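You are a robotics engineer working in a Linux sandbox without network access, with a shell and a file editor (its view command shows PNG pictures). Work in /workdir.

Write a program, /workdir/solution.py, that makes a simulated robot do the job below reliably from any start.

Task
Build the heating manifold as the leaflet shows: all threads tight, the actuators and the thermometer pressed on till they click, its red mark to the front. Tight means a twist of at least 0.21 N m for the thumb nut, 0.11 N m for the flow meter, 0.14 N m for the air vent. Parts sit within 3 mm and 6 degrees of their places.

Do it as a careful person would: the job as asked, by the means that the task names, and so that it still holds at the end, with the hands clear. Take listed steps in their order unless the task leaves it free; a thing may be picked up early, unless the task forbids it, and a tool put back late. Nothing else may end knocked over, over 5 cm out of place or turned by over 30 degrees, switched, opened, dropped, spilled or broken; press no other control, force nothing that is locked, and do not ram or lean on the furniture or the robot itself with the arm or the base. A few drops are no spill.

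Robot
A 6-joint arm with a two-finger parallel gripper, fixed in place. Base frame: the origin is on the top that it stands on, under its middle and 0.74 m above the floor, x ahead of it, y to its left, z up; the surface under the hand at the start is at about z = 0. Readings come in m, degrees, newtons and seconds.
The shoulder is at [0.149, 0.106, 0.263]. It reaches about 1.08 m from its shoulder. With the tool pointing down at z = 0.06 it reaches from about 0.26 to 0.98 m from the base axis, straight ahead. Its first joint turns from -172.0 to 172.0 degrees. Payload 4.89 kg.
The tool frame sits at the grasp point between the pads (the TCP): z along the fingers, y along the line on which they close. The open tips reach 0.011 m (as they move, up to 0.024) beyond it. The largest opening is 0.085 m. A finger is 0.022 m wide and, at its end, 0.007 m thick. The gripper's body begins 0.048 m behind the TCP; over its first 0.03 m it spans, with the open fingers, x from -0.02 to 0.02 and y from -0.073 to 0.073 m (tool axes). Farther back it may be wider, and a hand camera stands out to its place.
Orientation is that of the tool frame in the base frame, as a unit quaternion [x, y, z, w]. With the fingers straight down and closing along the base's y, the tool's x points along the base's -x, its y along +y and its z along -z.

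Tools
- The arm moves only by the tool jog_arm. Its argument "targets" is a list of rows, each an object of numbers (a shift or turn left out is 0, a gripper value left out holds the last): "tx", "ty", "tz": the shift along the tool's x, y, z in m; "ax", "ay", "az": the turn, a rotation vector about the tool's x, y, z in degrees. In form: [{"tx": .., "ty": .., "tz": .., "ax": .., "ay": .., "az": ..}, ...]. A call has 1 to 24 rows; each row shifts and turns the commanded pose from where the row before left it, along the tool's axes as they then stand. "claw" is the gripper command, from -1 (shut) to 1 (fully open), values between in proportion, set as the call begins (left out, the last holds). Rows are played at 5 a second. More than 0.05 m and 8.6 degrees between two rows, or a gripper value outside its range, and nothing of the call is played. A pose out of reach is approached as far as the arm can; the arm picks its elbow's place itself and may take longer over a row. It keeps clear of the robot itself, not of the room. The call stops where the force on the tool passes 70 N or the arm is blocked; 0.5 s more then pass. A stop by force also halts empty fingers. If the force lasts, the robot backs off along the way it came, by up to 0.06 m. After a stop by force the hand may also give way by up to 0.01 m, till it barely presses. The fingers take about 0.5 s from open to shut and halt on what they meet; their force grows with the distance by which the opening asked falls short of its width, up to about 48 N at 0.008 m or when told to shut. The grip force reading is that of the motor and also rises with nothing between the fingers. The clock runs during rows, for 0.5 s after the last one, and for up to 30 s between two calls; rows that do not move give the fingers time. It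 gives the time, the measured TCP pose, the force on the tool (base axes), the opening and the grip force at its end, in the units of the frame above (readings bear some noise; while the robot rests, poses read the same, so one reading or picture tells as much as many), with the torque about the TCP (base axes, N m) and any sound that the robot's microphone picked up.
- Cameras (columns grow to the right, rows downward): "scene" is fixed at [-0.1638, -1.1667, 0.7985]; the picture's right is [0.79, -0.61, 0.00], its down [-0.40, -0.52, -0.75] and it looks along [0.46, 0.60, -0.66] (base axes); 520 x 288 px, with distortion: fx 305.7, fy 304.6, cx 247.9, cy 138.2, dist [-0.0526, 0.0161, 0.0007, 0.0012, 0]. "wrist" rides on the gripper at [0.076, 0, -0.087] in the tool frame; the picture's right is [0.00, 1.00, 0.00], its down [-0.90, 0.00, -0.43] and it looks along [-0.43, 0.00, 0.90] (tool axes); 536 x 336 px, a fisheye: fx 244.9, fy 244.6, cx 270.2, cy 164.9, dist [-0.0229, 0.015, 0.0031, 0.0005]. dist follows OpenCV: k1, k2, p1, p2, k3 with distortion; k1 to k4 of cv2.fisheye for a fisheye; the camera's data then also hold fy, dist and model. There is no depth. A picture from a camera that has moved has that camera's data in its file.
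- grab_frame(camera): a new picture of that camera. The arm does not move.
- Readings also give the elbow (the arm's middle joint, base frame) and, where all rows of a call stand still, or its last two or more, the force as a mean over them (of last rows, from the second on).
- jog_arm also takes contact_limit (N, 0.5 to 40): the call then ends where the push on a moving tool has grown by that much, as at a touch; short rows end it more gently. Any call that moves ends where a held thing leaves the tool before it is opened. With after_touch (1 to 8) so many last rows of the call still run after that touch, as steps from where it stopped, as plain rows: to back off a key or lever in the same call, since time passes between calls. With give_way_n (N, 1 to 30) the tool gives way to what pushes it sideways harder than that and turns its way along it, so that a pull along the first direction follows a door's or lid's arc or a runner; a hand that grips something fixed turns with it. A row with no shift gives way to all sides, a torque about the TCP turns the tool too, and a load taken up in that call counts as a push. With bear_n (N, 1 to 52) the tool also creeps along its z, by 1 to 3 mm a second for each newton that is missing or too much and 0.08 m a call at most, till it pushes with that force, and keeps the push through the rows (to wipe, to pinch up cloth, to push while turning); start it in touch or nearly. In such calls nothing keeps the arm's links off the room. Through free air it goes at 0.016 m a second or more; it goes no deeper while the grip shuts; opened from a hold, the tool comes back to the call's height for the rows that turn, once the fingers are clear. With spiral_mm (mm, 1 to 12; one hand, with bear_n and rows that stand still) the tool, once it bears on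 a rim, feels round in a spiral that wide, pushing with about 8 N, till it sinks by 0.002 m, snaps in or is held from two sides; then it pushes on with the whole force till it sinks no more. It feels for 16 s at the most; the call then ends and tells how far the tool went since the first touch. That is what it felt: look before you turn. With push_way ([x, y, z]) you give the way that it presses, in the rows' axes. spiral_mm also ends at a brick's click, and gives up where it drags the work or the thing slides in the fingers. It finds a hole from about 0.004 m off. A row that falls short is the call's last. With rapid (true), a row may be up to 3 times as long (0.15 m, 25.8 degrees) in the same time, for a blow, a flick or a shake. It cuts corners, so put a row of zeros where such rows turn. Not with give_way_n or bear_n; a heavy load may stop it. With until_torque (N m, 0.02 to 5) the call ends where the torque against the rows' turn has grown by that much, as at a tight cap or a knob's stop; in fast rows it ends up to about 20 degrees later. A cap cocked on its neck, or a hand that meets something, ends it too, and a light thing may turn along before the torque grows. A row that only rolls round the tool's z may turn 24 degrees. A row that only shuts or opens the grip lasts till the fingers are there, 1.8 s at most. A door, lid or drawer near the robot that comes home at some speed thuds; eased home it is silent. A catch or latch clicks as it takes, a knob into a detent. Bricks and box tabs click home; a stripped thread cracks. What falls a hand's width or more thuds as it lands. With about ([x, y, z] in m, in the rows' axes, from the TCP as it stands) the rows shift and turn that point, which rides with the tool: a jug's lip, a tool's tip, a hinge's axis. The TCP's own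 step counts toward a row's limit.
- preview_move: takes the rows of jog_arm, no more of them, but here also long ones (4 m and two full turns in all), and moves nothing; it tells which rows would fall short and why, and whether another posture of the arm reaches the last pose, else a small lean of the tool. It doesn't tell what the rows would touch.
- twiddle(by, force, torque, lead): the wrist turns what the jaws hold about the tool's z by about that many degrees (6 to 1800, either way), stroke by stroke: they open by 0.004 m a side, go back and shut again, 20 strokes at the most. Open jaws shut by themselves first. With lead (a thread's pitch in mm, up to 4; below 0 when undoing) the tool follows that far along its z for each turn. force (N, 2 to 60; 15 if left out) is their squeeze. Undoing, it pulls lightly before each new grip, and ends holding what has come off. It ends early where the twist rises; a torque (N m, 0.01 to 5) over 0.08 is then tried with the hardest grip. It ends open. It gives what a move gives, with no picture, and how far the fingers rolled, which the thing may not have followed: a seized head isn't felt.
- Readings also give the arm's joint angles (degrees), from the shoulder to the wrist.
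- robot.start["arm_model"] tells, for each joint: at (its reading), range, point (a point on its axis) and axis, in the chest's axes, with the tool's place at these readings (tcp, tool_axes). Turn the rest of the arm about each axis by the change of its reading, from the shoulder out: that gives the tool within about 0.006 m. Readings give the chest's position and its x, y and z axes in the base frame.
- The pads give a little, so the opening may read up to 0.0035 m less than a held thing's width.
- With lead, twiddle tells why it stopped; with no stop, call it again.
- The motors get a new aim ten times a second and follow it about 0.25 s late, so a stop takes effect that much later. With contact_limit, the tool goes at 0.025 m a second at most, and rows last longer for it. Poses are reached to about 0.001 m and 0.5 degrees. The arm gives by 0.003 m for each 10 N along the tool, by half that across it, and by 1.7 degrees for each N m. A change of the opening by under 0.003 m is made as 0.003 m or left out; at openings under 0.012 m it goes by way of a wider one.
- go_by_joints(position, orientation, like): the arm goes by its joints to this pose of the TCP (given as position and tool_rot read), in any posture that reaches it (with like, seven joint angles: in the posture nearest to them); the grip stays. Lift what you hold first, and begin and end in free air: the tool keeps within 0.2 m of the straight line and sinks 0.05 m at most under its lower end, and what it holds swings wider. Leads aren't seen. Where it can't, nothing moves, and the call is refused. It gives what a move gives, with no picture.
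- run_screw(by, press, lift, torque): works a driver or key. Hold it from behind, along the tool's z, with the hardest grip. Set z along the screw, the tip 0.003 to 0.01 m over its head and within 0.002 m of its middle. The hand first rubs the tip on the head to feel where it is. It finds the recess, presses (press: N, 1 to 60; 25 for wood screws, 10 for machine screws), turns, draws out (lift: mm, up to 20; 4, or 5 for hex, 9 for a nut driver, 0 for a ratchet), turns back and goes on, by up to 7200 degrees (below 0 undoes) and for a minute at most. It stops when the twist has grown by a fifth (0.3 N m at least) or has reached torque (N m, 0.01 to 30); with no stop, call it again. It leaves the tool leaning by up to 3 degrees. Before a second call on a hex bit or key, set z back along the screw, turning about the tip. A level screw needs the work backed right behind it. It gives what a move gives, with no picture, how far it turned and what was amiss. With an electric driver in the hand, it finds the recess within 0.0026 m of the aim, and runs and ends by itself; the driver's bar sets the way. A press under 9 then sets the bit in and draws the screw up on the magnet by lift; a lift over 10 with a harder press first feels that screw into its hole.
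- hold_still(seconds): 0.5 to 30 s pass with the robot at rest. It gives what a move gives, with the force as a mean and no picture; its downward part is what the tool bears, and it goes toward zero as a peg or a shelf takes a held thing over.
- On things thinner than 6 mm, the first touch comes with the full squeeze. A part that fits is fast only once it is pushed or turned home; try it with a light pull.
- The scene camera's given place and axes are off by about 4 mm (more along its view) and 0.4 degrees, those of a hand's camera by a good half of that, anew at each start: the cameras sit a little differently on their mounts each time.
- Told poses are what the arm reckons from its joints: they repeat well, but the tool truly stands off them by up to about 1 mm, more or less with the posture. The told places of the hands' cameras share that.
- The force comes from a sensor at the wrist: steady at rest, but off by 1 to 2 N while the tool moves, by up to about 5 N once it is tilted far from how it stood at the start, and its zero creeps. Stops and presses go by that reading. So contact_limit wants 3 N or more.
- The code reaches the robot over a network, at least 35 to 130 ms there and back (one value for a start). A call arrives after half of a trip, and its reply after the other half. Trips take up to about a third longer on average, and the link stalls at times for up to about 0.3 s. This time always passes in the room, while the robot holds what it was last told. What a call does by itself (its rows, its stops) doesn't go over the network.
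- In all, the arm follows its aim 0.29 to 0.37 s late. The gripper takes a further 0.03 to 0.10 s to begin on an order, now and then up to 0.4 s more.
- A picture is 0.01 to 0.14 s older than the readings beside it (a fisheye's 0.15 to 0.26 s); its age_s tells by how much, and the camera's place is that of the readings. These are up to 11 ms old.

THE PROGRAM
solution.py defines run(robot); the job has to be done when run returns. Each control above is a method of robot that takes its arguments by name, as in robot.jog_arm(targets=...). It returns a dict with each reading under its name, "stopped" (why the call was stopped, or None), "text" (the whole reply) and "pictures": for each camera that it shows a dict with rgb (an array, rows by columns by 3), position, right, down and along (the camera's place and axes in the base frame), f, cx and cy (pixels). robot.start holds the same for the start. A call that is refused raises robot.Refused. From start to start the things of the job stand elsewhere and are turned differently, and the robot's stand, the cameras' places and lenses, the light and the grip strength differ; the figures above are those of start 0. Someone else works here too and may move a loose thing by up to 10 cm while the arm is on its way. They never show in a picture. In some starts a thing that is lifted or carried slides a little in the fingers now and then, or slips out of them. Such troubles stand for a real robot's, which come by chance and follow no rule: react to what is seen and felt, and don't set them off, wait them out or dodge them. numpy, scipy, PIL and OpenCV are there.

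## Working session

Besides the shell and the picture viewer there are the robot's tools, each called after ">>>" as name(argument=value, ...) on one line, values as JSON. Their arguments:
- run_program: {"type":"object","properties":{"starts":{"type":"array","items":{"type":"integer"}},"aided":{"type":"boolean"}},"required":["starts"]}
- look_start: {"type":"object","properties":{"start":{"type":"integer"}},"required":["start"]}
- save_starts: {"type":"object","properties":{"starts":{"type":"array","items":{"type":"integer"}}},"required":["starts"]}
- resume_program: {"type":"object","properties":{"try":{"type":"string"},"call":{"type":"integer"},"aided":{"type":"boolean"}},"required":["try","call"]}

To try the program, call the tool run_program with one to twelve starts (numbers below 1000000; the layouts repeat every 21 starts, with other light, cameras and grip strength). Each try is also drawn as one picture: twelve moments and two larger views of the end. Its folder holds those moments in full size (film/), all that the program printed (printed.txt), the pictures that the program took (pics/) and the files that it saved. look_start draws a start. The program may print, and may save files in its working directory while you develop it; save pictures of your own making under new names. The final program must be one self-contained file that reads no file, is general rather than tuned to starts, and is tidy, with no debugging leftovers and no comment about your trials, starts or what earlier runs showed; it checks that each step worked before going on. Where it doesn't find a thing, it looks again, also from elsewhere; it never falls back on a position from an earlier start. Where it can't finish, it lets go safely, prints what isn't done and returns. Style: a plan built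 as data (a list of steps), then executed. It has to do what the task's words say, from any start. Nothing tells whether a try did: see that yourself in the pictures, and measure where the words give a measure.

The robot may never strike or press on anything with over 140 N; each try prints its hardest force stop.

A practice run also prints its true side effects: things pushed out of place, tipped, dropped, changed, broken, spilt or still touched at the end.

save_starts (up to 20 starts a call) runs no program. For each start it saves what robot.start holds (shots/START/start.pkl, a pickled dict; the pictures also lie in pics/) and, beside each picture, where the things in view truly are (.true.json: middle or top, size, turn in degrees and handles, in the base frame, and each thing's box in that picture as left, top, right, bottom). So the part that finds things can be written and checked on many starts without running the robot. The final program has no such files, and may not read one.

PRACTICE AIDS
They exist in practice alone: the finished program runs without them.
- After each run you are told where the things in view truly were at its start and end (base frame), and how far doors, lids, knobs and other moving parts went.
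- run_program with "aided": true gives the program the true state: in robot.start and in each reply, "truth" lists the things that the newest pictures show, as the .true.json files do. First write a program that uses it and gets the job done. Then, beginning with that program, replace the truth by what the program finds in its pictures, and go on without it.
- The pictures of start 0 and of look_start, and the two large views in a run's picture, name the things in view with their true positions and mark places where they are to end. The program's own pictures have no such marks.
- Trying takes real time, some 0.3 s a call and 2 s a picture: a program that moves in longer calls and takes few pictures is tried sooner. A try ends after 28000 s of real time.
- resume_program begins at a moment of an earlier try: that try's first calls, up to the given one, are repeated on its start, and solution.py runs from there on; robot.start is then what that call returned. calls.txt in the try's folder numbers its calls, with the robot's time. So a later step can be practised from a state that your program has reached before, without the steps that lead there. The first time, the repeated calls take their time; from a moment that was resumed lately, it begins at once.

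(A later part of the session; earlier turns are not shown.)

```bash
cd /workdir && ls && wc -l src/*.py && cat dev/mk.sh && cat dev/drop.py && cat dev/dbg.py
```

```text
__pycache__
dev
pics
runs
shots
solution.py
src
start0
v
    12 src/00_head.py
   249 src/10_geometry.py
   119 src/20_models.py
    23 src/25_plan.py
   400 src/30_vision.py
   312 src/35_bench.py
   218 src/40_arm.py
   230 src/50_planning.py
   427 src/60_job.py
  1990 total
#!/bin/sh
cd /workdir; for f in src/*.py "$@"; do cat $f; printf '\n\n'; done > solution.py
# practice only: lets parts go while they are carried
DROP=dict(p=1,steps=(2,3,4,5,6,7,8,9,10,11,12,13,14,15,16,14,15,17,18,19),last=19,over=0.35,most=9,fails=2,seed=0,flip=0.6)
_D={'rng':None,'done':set(),'count':0}
_follow=Arm.follow
def _f(self,poses,opening=None,rest=1):
    j=_S['job']; names=[f.name for f in traceback.extract_stack()]
    if j and j.held and names[-3:-1]==['insert','travel'] and len(poses)>8 and _S['step'] in _D['steps'] and _S['step'] not in _D['done']:
        _D['done'].add(_S['step'])
        over=_D['rng'].random()<DROP['over']
        ks=[k for k in range(1,len(poses)-1) if not over or (np.abs(_kit(poses[k][:3,3])[:2])<(110,160)).all()]
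        if ks and _D['rng'].random()<DROP['p']:
            k=int(_D['rng'].choice(ks)); self.jog(poses[:k])
            try: self.jog(poses[k:k+2],j.width+14)
            except Setback: pass
            log('DROPPED',j.held.kind.name,k,len(poses),_r(_kit(self.T[:3,3]),0)); _D['n']=_S['step']
            self.claw(j.width-j.held.kind.squeeze); raise Setback('dropped')
    return _follow(self,poses,opening,rest)
Arm.follow=_f
ATTEMPTS=7
def _flip(job,step):
    th=job.bench.loose(STRAP)[0]; F=pose(STRAP.middle,turn(X*180))@pose(-STRAP.middle); old=Bench.refresh; log('STEP 30 flip'); _S['step']=3
    def lie(s,t,v):
        t.T=t.T@F; ok=old(s,t,v); t.T=t.T@F; return ok
    try:
        for _ in range(3):
            th.T=th.T@F; Bench.refresh=lie; g=job.approach(step,th); Bench.refresh=old
            if g is None: th.T=th.T@F; return
            job.take(th,g); job.put_down(step); th.T=th.T@F
            if g.grip.lean==120: th.T=th.T@F; return
    except Setback as e: log('flip failed',e)
    finally: Bench.refresh=old
def _run(robot):
    _D['rng']=np.random.default_rng(int(robot.start['pictures']['wrist']['rgb'].sum())+DROP['seed'])
    _D['steps']=_D['rng'].permutation(DROP['steps'])[:DROP['most']].tolist()
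    job=Job(robot); job.survey(PARTS,job.find_kit()); failed=set(); out=[]
    job.arm.deadline=3000
    try:
      for k,step in enumerate(PLAN[:min(DROP['last'],max(_D['steps']))+1]):
        if {4:2,5:3,9:6,10:7,11:8,17:14,18:15,19:16}.get(k) in failed or failed&{0,1} or len(failed)>=DROP['fails']: continue
        try:
            if k==3 and _D['rng'].random()<DROP['flip']: _flip(job,step); out.append('flip')
            job.do(step); ok=True
        except (Setback,robot.Refused) as e:
            ok=False; failed.add(k); log('FAILED',k,e); job.stand_clear(step)
        if _D.get('n')==k or not ok: out.append('%d%s%s'%(k,'d'*(_D.get('n')==k),'+' if ok else '-FAIL'))
    except OutOfTime: out.append('time')
    job.stand_clear(None); _print(' '.join(out))
_p2=print
def print(*a,**k):
    if 'file' in k: return _print(*a,**k)
    _print('SAYS',*a,file=_LOG,flush=True)
import re,pickle,time,sys,traceback
PATIENCE=3000
_LOG=open('log.txt','w'); _VIEWS=[]; _S={'calls':0,'job':None,'truth':[]}
_SKIP=('clock','position','tool_rot','force','moment','opening','grip_force','joint angles','elbow','joints allow','chest','mean force')
def log(*a): print(*a,file=_LOG,flush=True)
def _r(v,n=1): return np.round(np.asarray(v,float),n).tolist()
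def _kit(p): return apply(inverse(_S['job'].bench.kit),p) if _S['job'] and _S['job'].bench else p
def _who(): return '>'.join(f.name for f in traceback.extract_stack() if f.filename.endswith('solution.py') and f.name in _NAMES)
_NAMES={k for c in (Job,Arm) for k in vars(c)}-{'do','attempt','_note','jog','__init__'}
_note0=Arm._note
def _n(self,reply):
    _note0(self,reply); _S['calls']+=1
    if _S['calls']>4000: raise SystemError('too many calls')
    t=' ; '.join(l for l in reply['text'].split('\n') if not l.startswith(_SKIP+('stops so far',))).replace("the force on the tool changed by as much as was asked; the commanded pose now lies on the row's line, as far along as the tool got",'touch')
    log(' #%d t%.0f'%(_S['calls']-1,reply['clock']),_who(),_r(_kit(self.T[:3,3])),'r%.0f l%.0f'%(roll_of(self.T),angle_between(self.T[:3,2],-Z)),'F',_r(self.force,0),'w%.1f/%.0f'%(self.opening,self.squeeze),t)
    return reply
Arm._note=_n
_cf=Arm.can_follow
def _c(self,poses):
    _S['calls']+=1; some = [poses[k] for k in np.unique(np.linspace(0, len(poses) - 1, 24).round().astype(int))]
    t=self.robot.preview_move(targets=rows_through(self.aim, some))["text"]
    if "fall short" in t: log('  PREVIEW',_r(poses[-1][:3,3],0),_r(poses[-1][:3,2],2),re.sub(r'(\d+, )+','..',t)[:130])
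    return "fall short" not in t
Arm.can_follow=_c
def _l(self):
    r=self.robot.grab_frame(camera='wrist'); _S['calls']+=1; _S['truth']=r.get('truth',[]); j=_S['job']; p=dict(r['pictures']['wrist']); p['rgb']=None
    _VIEWS.append(dict(who=_who(),call=_S['calls']-1,pic=p,tool=self.T,opening=self.opening,mount=self.mount,gains=self.gains,truth=_S['truth'],step=_S.get('step'),
        kit=j.bench and j.bench.kit,plate=j.bench and j.bench.plate.T,things=j.bench and [(t.kind.name,t.T,t.fitted,t is j.held) for t in j.bench.things],in_hand=j.in_hand if j.held else None))
    log(' #%d look %d'%(_S['calls']-1,len(_VIEWS)-1),_who())
    _S['view']=View(r['pictures']['wrist'],self.mount,self.gains,self.T,self.opening); return _S['view']
Arm.look=_l
def _true(kind,T):
    mid=apply(T,(10,0,16.9) if kind in BARS else kind.middle); c=[t for t in _S['truth'] if t['name']==kind.name]
    if not c: return 'no truth'
    t=min(c,key=lambda t:np.linalg.norm(np.array(t['centre'])*1000-mid))
    return 'true-est %s tilt %.0f/%s'%(_r(np.array(t['centre'])*1000-mid),angle_between(T[:3,2],Z),t['tilt'])
def _after(cls,name,f):
    old=getattr(cls,name)
    def new(self,*a,**k):
        out=old(self,*a,**k); f(self,out,*a,**k); return out
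    setattr(cls,name,new)
_after(Job,'__init__',lambda s,o,*a:_S.update(job=s))
_after(Bench,'refresh',lambda s,o,th,v:log('  refresh',th.kind.name,'%.2f'%getattr(th,'score',0),_r(_kit(th.middle),0),_true(th.kind,th.T)))
_after(Bench,'search',lambda s,o,v,w,*a,**k:log('  search',len(v),'missing',[k.name for k in s.missing(w)],' | '.join('%s %.2f %s t%.0f'%(t.kind.name[:6],getattr(t,'score',0),_r(_kit(t.middle),0),t.tilt) for t in s.things if t.kind in w and not t.fitted)))
_after(Job,'find_kit',lambda s,o:log('  kit',_r(s.bench.kit[:3,3]),'%.2f'%heading(s.bench.kit[:3,0]),'mount',_r(s.arm.mount[:3,3]),_r(turn_of(s.arm.mount[:3,:3]),2)))
_after(Job,'take',lambda s,o,th,g:log('  took lean',g.grip.lean,'cost',g.grip.cost,'in hand',_r(s.in_hand[:3,3])))
_after(Job,'check_hold',lambda s,o,v:log('  hold',_r(s.in_hand[:3,3]),'lean %.1f'%angle_between(s.in_hand[:3,2],-Z),_true(s.held.kind,v.tool@s.in_hand)))
_after(Bench,'track_manifold',lambda s,o,v,h,held:log('  host',o,_r(_kit(h.T[:3,3]),2),'%.2f'%wrap(heading(h.T[:3,0])-heading(s.kit[:3,0])),_true(h.kind,h.T)))
def _mark(s,th):
    return ''
    if th.kind is not THERMOMETER: return ''
    M=toward_mark(_S['view'],th.T); m='mark %s'%(M if M is None else '%.1f'%wrap(180+heading(M[:3,0])-heading(s.bench.plate.T[:3,0]))); print(m); return m
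_after(Job,'confirm',lambda s,o,st,th:log('  confirm %.2f'%th.score,_true(th.kind,th.T),_mark(s,th)))
_after(Bench,'newcomer',lambda s,o,k,c:log('  newcomer',[_r(_kit(p),0) for p in o]))
_after(Bench,'is_bare',lambda s,o,*a:o and log('  bare'))
_after(Bench,'sits',lambda s,o,th,*a:o or log('  sits no %.2f'%th.score))
_do=Job.do
def _d(self,step):
    _S['step']=[k for k,s in enumerate(PLAN) if s is step][0]; log('STEP',_S['step'],step.kind.name,'cpu %.0f'%time.process_time()); return _do(self,step)
Job.do=_d
_print=print
def print(*a,**k):
    if 'file' not in k: _print('SAYS',*a,file=_LOG,flush=True); a=('[%s #%d]'%(_S.get('step'),_S['calls']),)+a
    _print(*a,**k)
_run=run
def run(robot):
    try: _run(robot)
    finally:
        pickle.dump(_VIEWS,open('views.pkl','wb')); print('cpu %.0f'%time.process_time())
```

```bash
cd /workdir && cat src/00_head.py src/10_geometry.py src/20_models.py src/25_plan.py
```

```text
"""Builds the heating manifold as its leaflet shows."""
import contextlib
import copy
import functools
import itertools
import math
from collections import Counter, namedtuple

import cv2
import numpy as np
from scipy.spatial.transform import Rotation

# ---------------------------------------------------------------- geometry
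# Lengths are in mm and angles in degrees. A pose is a 4 x 4 matrix.

X, Y, Z = np.eye(3)
RED, BLUE, BRASS, GREY, ANY, WOOD = range(6)


def unit(v):
    return v / np.maximum(np.linalg.norm(v, axis=-1, keepdims=True), 1e-9)


def wrap(angle):
    return (angle + 180.0) % 360.0 - 180.0


def turn(vector):
    """Rotation matrix of a rotation vector."""
    return cv2.Rodrigues(np.radians(np.asarray(vector, float)))[0]


def turn_of(R):
    return Rotation.from_matrix(R).as_rotvec(degrees=True)


def angle_between(a, b):
    return math.degrees(math.acos(np.clip(unit(a) @ unit(b), -1, 1)))


def swing(a, b):
    """The least rotation that takes direction a to direction b."""
    axis = np.cross(a, b)
    if np.linalg.norm(axis) < 1e-9:
        axis = np.cross(a, X if abs(unit(a)[0]) < 0.9 else Y)
    return turn(unit(axis) * angle_between(a, b))


def heading(v):
    return math.degrees(math.atan2(v[1], v[0]))


def pose(p=(0, 0, 0), R=None):
    T = np.eye(4)
    T[:3, 3] = p
    if R is not None:
        T[:3, :3] = R
    return T


def flat(x, y, z, yaw=0.0):
    return pose((x, y, z), turn(Z * yaw))


def inverse(T):
    return pose(-T[:3, :3].T @ T[:3, 3], T[:3, :3].T)


def apply(T, points):
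    return np.asarray(points, float) @ T[:3, :3].T + T[:3, 3]


def shifted(T, shift):
    return pose(T[:3, 3] + shift, T[:3, :3])


def nudged(T, step):
    """T after a shift and a turn about its own origin, both in the outer frame's axes."""
    return pose(T[:3, 3] + step[:3], turn(step[3:6]) @ T[:3, :3])


def spread(a, b, gap):
    """Evenly spaced values strictly between a and b."""
    n = max(1, round(abs(b - a) / gap))
    return a + (np.arange(n) + 0.5) * (b - a) / n


def lattice(*ranges):
    """The points with whole coordinates in a box."""
    return np.array(list(itertools.product(*(range(low, high + 1) for low, high in ranges))), float)


def slab(origin, rays, low, high):
    """Where rays enter and leave the layer low..high of one coordinate."""
    rays = np.where(np.abs(rays) < 1e-9, 1e-9, rays)
    a, b = (low - origin) / rays, (high - origin) / rays
    return np.minimum(a, b), np.maximum(a, b)


class Block:
    """A box. With drawn=False it hides and blocks things but lends no edges to a fit."""

    def __init__(self, xs, ys, zs, paint=ANY, drawn=True, at=None):
        self.low = np.array([min(xs), min(ys), min(zs)], float)
        self.high = np.array([max(xs), max(ys), max(zs)], float)
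        self.paint, self.drawn = paint, drawn
        self.at = np.eye(4) if at is None else at

    def distance(self, points):
        out = np.maximum(self.low - points, points - self.high)
        return np.linalg.norm(np.maximum(out, 0), axis=-1) + np.minimum(out.max(-1), 0)

    def entry(self, eye, rays, shrink):
        shrink = np.minimum(shrink, (self.high - self.low) / 2)
        near, far = slab(eye, rays, self.low + shrink, self.high - shrink)
        near, far = near.max(-1), far.min(-1)
        return np.where((near < far) & (far > 0), near, np.inf)

    def edges(self, eye, gap):
        points, tangents = [], []
        for k in range(3):
            if self.high[k] - self.low[k] < 2:
                continue
            along = spread(self.low[k] + 0.7, self.high[k] - 0.7, gap)
            i, j = (k + 1) % 3, (k + 2) % 3
            for a in {self.low[i], self.high[i]}:
                for b in {self.low[j], self.high[j]}:
                    line = np.empty((len(along), 3))
                    line[:, k], line[:, i], line[:, j] = along, a, b
                    points.append(line)
                    tangents.append(np.tile(np.eye(3)[k], (len(along), 1)))
        return np.vstack(points), np.vstack(tangents)

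    def skin(self, gap):
        ticks = [np.linspace(a, b, max(2, math.ceil((b - a) / gap) + 1)) for a, b in zip(self.low, self.high)]
        grid = np.stack(np.meshgrid(*ticks), -1).reshape(-1, 3)
        return grid[self.distance(grid) > -1e-6]


class Underside(Block):
    """A face that lends its edges only to views from below."""

    def edges(self, eye, gap):
        return super().edges(eye, gap) if eye[2] < self.low[2] else (np.empty((0, 3)), np.empty((0, 3)))


class Round:
    """A cylinder or tube along z. rims tells which of its two ends show as edges."""

    def __init__(self, radius, zs, paint=ANY, bore=0.0, rims=(True, True), drawn=True, at=None):
        self.radius, self.bore, self.zs = radius, bore, zs
        self.low, self.high = np.array([-radius, -radius, zs[0]]), np.array([radius, radius, zs[1]])
        self.paint, self.rims, self.drawn = paint, rims, drawn
        self.at = np.eye(4) if at is None else at

    def distance(self, points):
        side = np.hypot(points[..., 0], points[..., 1]) - self.radius
        end = np.maximum(self.zs[0] - points[..., 2], points[..., 2] - self.zs[1])
        return np.hypot(np.maximum(side, 0), np.maximum(end, 0)) + np.minimum(np.maximum(side, end), 0)

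    def entry(self, eye, rays, shrink):
        a = rays[:, 0] ** 2 + rays[:, 1] ** 2 + 1e-12
        middle = -(rays[:, :2] @ eye[:2]) / a
        miss = eye[:2] @ eye[:2] - a * middle ** 2
        near, far = slab(eye[2], rays[:, 2], self.zs[0] + shrink, self.zs[1] - shrink)
        half = np.sqrt(np.maximum((self.radius - shrink) ** 2 - miss, 0) / a)
        near, far = np.maximum(near, middle - half), np.minimum(far, middle + half)
        if self.bore and shrink >= 0:
            half = np.sqrt(np.maximum((self.bore + shrink) ** 2 - miss, 0) / a)
            near = np.where(np.abs(near - middle) < half, middle + half, near)
        return np.where((near < far) & (far > 0), near, np.inf)

    def edges(self, eye, gap):
        points, tangents = [np.empty((0, 3))], [np.empty((0, 3))]
        for z, shows in zip(self.zs, self.rims):
            for radius in (self.radius, self.bore):
                if shows and radius:
                    a = spread(0, 2 * np.pi, min(gap / radius, 0.4))
                    points.append(np.c_[radius * np.cos(a), radius * np.sin(a), np.full(len(a), z)])
                    tangents.append(np.c_[-np.sin(a), np.cos(a), 0 * a])
        off = math.hypot(eye[0], eye[1])
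        if off > self.radius + 1 and self.zs[1] - self.zs[0] > 2.5:
            zs = spread(*self.zs, gap)
            for side in (-1, 1):
                a = math.atan2(eye[1], eye[0]) + side * math.acos(self.radius / off)
                points.append(np.c_[np.tile([self.radius * math.cos(a), self.radius * math.sin(a)], (len(zs), 1)), zs])
                tangents.append(np.tile(Z, (len(zs), 1)))
        return np.vstack(points), np.vstack(tangents)

    def skin(self, gap):
        a = spread(0, 2 * np.pi, min(gap / self.radius, 0.5))
        zs = np.linspace(*self.zs, max(2, math.ceil((self.zs[1] - self.zs[0]) / gap) + 1))
        return np.vstack([np.c_[self.radius * np.cos(a), self.radius * np.sin(a), np.full(len(a), z)] for z in zs])


def placed(solids, T, drawn=True):
    """Copies of the solids, carried along by T."""
    out = [copy.copy(solid) for solid in solids]
    for solid in out:
        solid.at, solid.drawn = T @ solid.at, solid.drawn and drawn
    return out


def skin_of(solids, gap):
    return np.vstack([apply(solid.at, solid.skin(gap)) for solid in solids])


def first_hit(solids, eye, rays, shrink=0.0):
    """For each ray, how far off the first solid is and its index (-1 for none)."""
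    depth, index = np.full(len(rays), np.inf), np.full(len(rays), -1)
    for k, solid in enumerate(solids):
        R = solid.at[:3, :3]
        t = solid.entry((eye - solid.at[:3, 3]) @ R, rays @ R, shrink)
        index[t < depth] = k
        depth = np.minimum(depth, t)
    return depth, index


class Crowd:
    """Many solids, with quick ways to single out those that matter."""

    def __init__(self, solids):
        self.solids = list(solids)
        middles = np.array([apply(solid.at, (solid.low + solid.high) / 2) for solid in self.solids])
        halves = np.array([np.abs(solid.at[:3, :3]) @ (solid.high - solid.low) / 2 for solid in self.solids])
        self.low, self.high = middles - halves, middles + halves

    def _gaps(self, low, high):
        """For each solid, a lower bound on its distance from a box."""
        return np.linalg.norm(np.maximum(np.maximum(self.low - high, low - self.high), 0), axis=-1)

    def in_line(self, eye, point, radius):
        """The solids that may show in front of or behind a ball."""
        line = point + np.arange(-np.linalg.norm(point - eye), 120, 20)[:, None, None] * unit(point - eye)
        return [self.solids[k] for k in np.flatnonzero(self._gaps(line, line).min(0) < radius + 10)]

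    def _distances(self, k, points):
        solid = self.solids[k]
        return solid.distance((points - solid.at[:3, 3]) @ solid.at[:3, :3])

    def room(self, points):
        """For each point, its distance from the nearest solid."""
        return np.min([self._distances(k, points) for k in range(len(self.solids))], axis=0)

    def tops(self, points, below):
        """For each point, the top of the highest solid over or under it that ends below some height."""
        heights = np.zeros(len(points))
        near = np.all((self.low < points.max(0))[:, :2] & (self.high > points.min(0))[:, :2], axis=1)
        for k in np.flatnonzero(near & (self.high[:, 2] < below)):
            over = self._distances(k, points * (1, 1, 0) + Z * self.high[k, 2]) < 0.2
            heights = np.maximum(heights, over * self.high[k, 2])
        return heights

    def clearance(self, points, enough):
        """The least distance between the points and the solids, up to enough."""
        gaps = self._gaps(points.min(0), points.max(0))
        for k in np.argsort(gaps):
            if gaps[k] > max(enough, 0):
                break
            enough = min(enough, self._distances(k, points).min())
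        return enough
# ---------------------------------------------------------------- the things
# The kit's frame lies on the table under the plate's middle, x to the back, y to the left.

def tip_reach(opening):
    """How far the finger tips reach beyond the TCP."""
    return math.sqrt(57.5 ** 2 - (opening / 2 - 5.5) ** 2) - 32.7


def hand_solids(opening, with_camera=True):
    """The hand in the tool frame. The outer link of each finger runs from its knuckle back to a knee."""
    y, tip, bend = opening / 2, tip_reach(opening), math.radians(38.4 - 0.53 * opening)
    solids = [Block((-20, 20), (-38, 38), (-80, -48))]
    for s in (-1, 1):
        knuckle, knee = np.array([0, s * (y + 25.7), tip - 51]), np.array([0, s * (30.6 + 31.7 * math.cos(bend)), 31.7 * math.sin(bend) - 83.5])
        solids += [Block((-11, 11), (s * y, s * (y + 7.5)), (tip - 38, tip)),
                   Block((-7, 7), (s * y, s * (y + 13)), (tip - 38, tip - 6.5)),
                   Block((-19.5, 19.5), (s * y, s * (y + 16)), (-62, tip - 38)),
                   Block((-14, 14), (s * y, knuckle[1]), (tip - 60, tip - 42)),
                   Block((-15, 15), (-6.5, 6.5), (-53.5, 6), at=pose(knuckle, swing(Z, knuckle - knee))),
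                   Block((-17, 17), (s * 20, knee[1] + s * 4), (-92, knee[2]))]
    if with_camera:
        solids += [Round(40, (-290, -78)), Block((62, 100), (-20, 20), (-120, -80)), Block((-58, -35), (-22, 22), (-128, -82))]
    return solids


BOARD_TOP, CRADLE_TOP, BAR_HEIGHT = 12.0, 35.0, 36.0
CIRCUITS = (25, -25, -75)
TABLE = Block((-430, 362), (-610, 630), (-30, 0))
BOARD = Block((-168, 168), (-430, 448), (0, BOARD_TOP))
RACK = Block((-150, 150), (-209.5, -181.5), (BOARD_TOP, 27), WOOD)
LEAFLET = Block((0, 130), (-200, 225), (0, 315), at=pose((175, 0, 0), turn(Y * 30)))
BERTHS = np.array([(7, 244.5, 47), (7, 324.5, 47)])
CRADLES = [Block((x + e * 102, x + e * 126), (y + a, y + b), (BOARD_TOP, top), WOOD)
           for x, y, z in BERTHS for e in (-1, 1) for a, b, top in ((-27, -19, z), (-19, 19, CRADLE_TOP), (19, 27, z))]
ROBOT_STAND = [Block((-100, 152), (-219, 132), (64, 102)), Round(105, (0, 64)), Round(30, (100, 900), at=pose((-60, -180, 0)))]


def plate_solids():
    solids = [Block((-94.5, 94.5), (-150, 150), (BOARD_TOP, 16), GREY)]
    for e, paint in ((-1, BLUE), (1, RED)):
        solids += [Block((e * 77, e * 91.3), (-30, 30), (16, 16.01), paint),
                   Block((-71.8, 71.8), (e * 103.2, e * 144.8), (16, 41.2), GREY),
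                   Block((-26, 26), (e * 103.2, e * 127), (41.2, 61.3), GREY),
                   Round(3.9, (61.3, 97), GREY, at=pose((0, e * 115, 0)))]
        for f in (-1, 1):
            solids += [Block((e * 63.8, e * 72.1), (f * 103.2, f * 127), (41.2, 52.6), paint),
                       Block((e * 24, e * 31.4), (f * 136.4, f * 145), (41.2, 51), paint),
                       Block((e * 58.5, e * 66), (f * 136.4, f * 145), (41.2, 51), paint)]
    return solids


def bar_solids(paint, first_port, other_ports):
    """A bar lies along x with its union toward +x."""
    lengthwise = pose((0, 0, 18), turn(Y * 90))
    solids = [Block((-135, 135), (-18, 18), (3, 33)), Block((-135, 135), (-15, 15), (0, BAR_HEIGHT), GREY),
              Block((-86.5, 86.5), (-18.05, 18.05), (14.1, 21.9), paint),
              Round(14, (135, 161), BRASS, drawn=False, at=lengthwise), Round(12, (-141, -135), BRASS, drawn=False, at=lengthwise)]
    solids += [Block((x - 1.7, x + 1.7), (-15.05, 15.05), (30, BAR_HEIGHT + 0.05), paint) for x in (-98.4, 96.3)]
    solids += placed(first_port, pose((75, 0, BAR_HEIGHT)))
    for x in CIRCUITS:
        solids += placed(other_ports, pose((x, 0, BAR_HEIGHT))) + placed(OUTLET, pose((x, 0, 0)))
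    return solids


class Kind:
    """A sort of part, in a frame at the middle of its foot.

    The fingers close along its y, on the stretch hold = (width, from z, to z). symmetry is the least
    turn about z that leaves it alike (0: any); a reversible part is the same upside down. marks are
    regions whose colour tells which way round it lies. It is gripped by asking for squeeze less than its
    width, fitted with the hand leaning by most_lean at the most, and may be put down at the tilts in rests."""

    def __init__(self, name, solids, paint, hold, symmetry=0, reversible=False, in_rack=None, marks=(), squeeze=9, most_lean=62, rests=(0,)):
        self.name, self.solids, self.paint, self.hold = name, solids, paint, hold
        self.symmetry, self.reversible, self.in_rack = symmetry, reversible, in_rack
        self.squeeze, self.most_lean, self.rests = squeeze, most_lean, rests
        self.skin = skin_of(solids, 5)
        low, high = self.skin.min(0), self.skin.max(0)
        self.long = high[0] - low[0] > 100
        self.middle = np.array([0, 0, (max(low[2], 0) + high[2]) / 2])
        self.radius = np.linalg.norm(self.skin - self.middle, axis=1).max()
        self.halo = Block(*zip(low - 4, high + 4)).skin(np.prod(high - low + 8) ** (1 / 3) / 10)
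        self.probes = np.vstack([self.halo] + [apply(s.at, (s.low + s.high) / 4 + s.skin(12) / 2) for s in solids if s.paint in (RED, BLUE)]
                                + [mark.skin(3) for mark in marks])
        self.paints = np.array([solid.paint for solid in solids] + [paint])


PLATE = Kind("base plate", plate_solids(), GREY, None, symmetry=360)
BOSS = [Round(11.1, (0, 10), BRASS, bore=8.8)]
VALVE = [Round(14.3, (0, 10), BRASS), Round(12.2, (10, 12), BRASS, rims=(False, True)), Round(1.5, (12, 15), GREY, drawn=False)]
OUTLET = [Round(15, (-8, 0), BRASS, drawn=False), Round(13.2, (-18, -8), BRASS, rims=(True, False))]
UNION = [Block((146, 158), (-7, 7), (14, 24))]
POCKET = [Round(8.9, (0, 15.7), BRASS, bore=5.5)]
FLOW_BAR = Kind("flow bar", bar_solids(RED, POCKET, BOSS), GREY, (36, 13, 33), symmetry=360, marks=UNION, rests=(0, 35, 122))
RETURN_BAR = Kind("return bar", bar_solids(BLUE, BOSS, VALVE), GREY, (36, 13, 33), symmetry=360, marks=UNION, rests=(0, 35, 122))
BARS = (FLOW_BAR, RETURN_BAR)
UNDERSIDE = [Underside((-63.9, 63.9), (-12, 12), (8, 8), GREY), Round(4.1, (7.99, 8), GREY, rims=(True, False)),
             Underside((-67, -64), (-12, 12), (0, 0)), Underside((64, 67), (-12, 12), (0, 0))]
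STRAP = Kind("clamp strap", [Block((-67, 67), (-12, 12), (12.5, 12.5), GREY), Round(4.1, (12.5, 12.51), GREY, rims=(False, True)),
                             Block((-67, 67), (-12, 12), (8, 12.4), GREY, drawn=False)] + UNDERSIDE
             + [Block((e * 64, e * 67), (-12, 12), (0, 8), drawn=False) for e in (-1, 1)], GREY, (24, 3, 12.5), symmetry=180, rests=(0, 60, 180))
NUT = Kind("thumb nut", [Round(8, (0, 6), BRASS, bore=3.8), Round(14.9, (6, 16), BRASS, bore=3.8)], BRASS, (29.5, 6.5, 16),
           most_lean=22, rests=(0, 15, 30, 60, 90, 180))
METER = Kind("flow meter", [Round(8, (0, 8), BRASS, drawn=False), Round(10, (8, 15), BRASS, drawn=False), Round(10.7, (15, 32), GREY),
                            Round(7, (32, 52), GREY, rims=(False, False)), Round(7, (52, 61), rims=(False, True))], GREY, (21.4, 23, 32),
             in_rack=19, most_lean=3, rests=(0, 90))
LOCK_RING = Kind("lock ring", [Round(15, (0, 22), RED, bore=12.3)], RED, (30, 7, 22), reversible=True, squeeze=5, rests=(0, 15, 90))
VENT = Kind("air vent", [Round(8, (0, 8), BRASS), Round(10.3, (8, 16), BRASS, drawn=False), Round(15, (16, 47.6), BRASS),
                         Round(12.8, (47.6, 50), BRASS, rims=(False, True)), Round(4.3, (50, 58), GREY)], BRASS, (30, 31, 47.6),
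            in_rack=19, most_lean=3, rests=(0, 90))
THERMOMETER = Kind("thermometer", [Round(5, (0, 14.5), BRASS), Round(20, (14.5, 25)), Round(18.6, (24, 25.2), GREY, rims=(False, True)),
                                   Round(1.5, (25, 25.4), rims=(False, True))], GREY, (40, 16, 25.2),
                   symmetry=360, in_rack=15, most_lean=22, rests=(44, 60, 75, 180))
ADAPTER = Kind("adapter ring", [Round(21.6, (0, 3), GREY, bore=14.9), Round(17.4, (3, 12), GREY, bore=14.9)], GREY, (34.8, 4.5, 12),
               squeeze=5, most_lean=22, rests=(0, 15, 30, 45, 60, 70, 180))
RINGS = (LOCK_RING, ADAPTER)
ACTUATOR = Kind("valve actuator", [Round(21.7, (0, 16), GREY), Round(21.7, (16, 43), GREY, rims=(False, False)),
                                   Round(19.2, (43, 47.4), GREY, rims=(False, True)), Round(8.6, (47.4, 50.6), BLUE)], GREY, (43.4, 26, 43),
                most_lean=52, rests=(0, 15, 90))
# ---------------------------------------------------------------- the plan
# A step brings a part to its seat, given in the frame of its host. Coming down, the part meets what it
# goes over at the height entry above the seat and comes to a halt at halt; from there it may have to be
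# screwed or pressed home.

Step = namedtuple("Step", "kind host seat entry halt finish", defaults=(0, None))
Screw = namedtuple("Screw", "lead torque")
Press = namedtuple("Press", "forces")
CLICK = Press((32, 42, 52))

PLAN = [
    Step(FLOW_BAR, PLATE, flat(45, 0, 41.2, 90), entry=20),
    Step(RETURN_BAR, PLATE, flat(-45, 0, 41.2, 90), entry=20),
    *[Step(STRAP, PLATE, flat(0, y, 69.2), entry=22) for y in (115, -115)],
    *[Step(NUT, PLATE, flat(0, y, 82), entry=15, halt=7.5, finish=Screw(1.25, 0.36)) for y in (115, -115)],
    *[Step(METER, FLOW_BAR, flat(x, 0, 39), entry=7, halt=6, finish=Screw(2, 0.24)) for x in CIRCUITS],
    *[Step(LOCK_RING, FLOW_BAR, flat(x, 0, 36), entry=65) for x in CIRCUITS],
    Step(VENT, RETURN_BAR, flat(75, 0, 39), entry=7, halt=6, finish=Screw(2, 0.28)),
    Step(THERMOMETER, FLOW_BAR, flat(75, 0, 39.7, 90), entry=12, halt=11, finish=CLICK),
    *[Step(ADAPTER, RETURN_BAR, flat(x, 0, 36), entry=15) for x in CIRCUITS],
    *[Step(ACTUATOR, RETURN_BAR, flat(x, 0, 40), entry=11, halt=2, finish=CLICK) for x in CIRCUITS],
]
PARTS = Counter(step.kind for step in PLAN)
```

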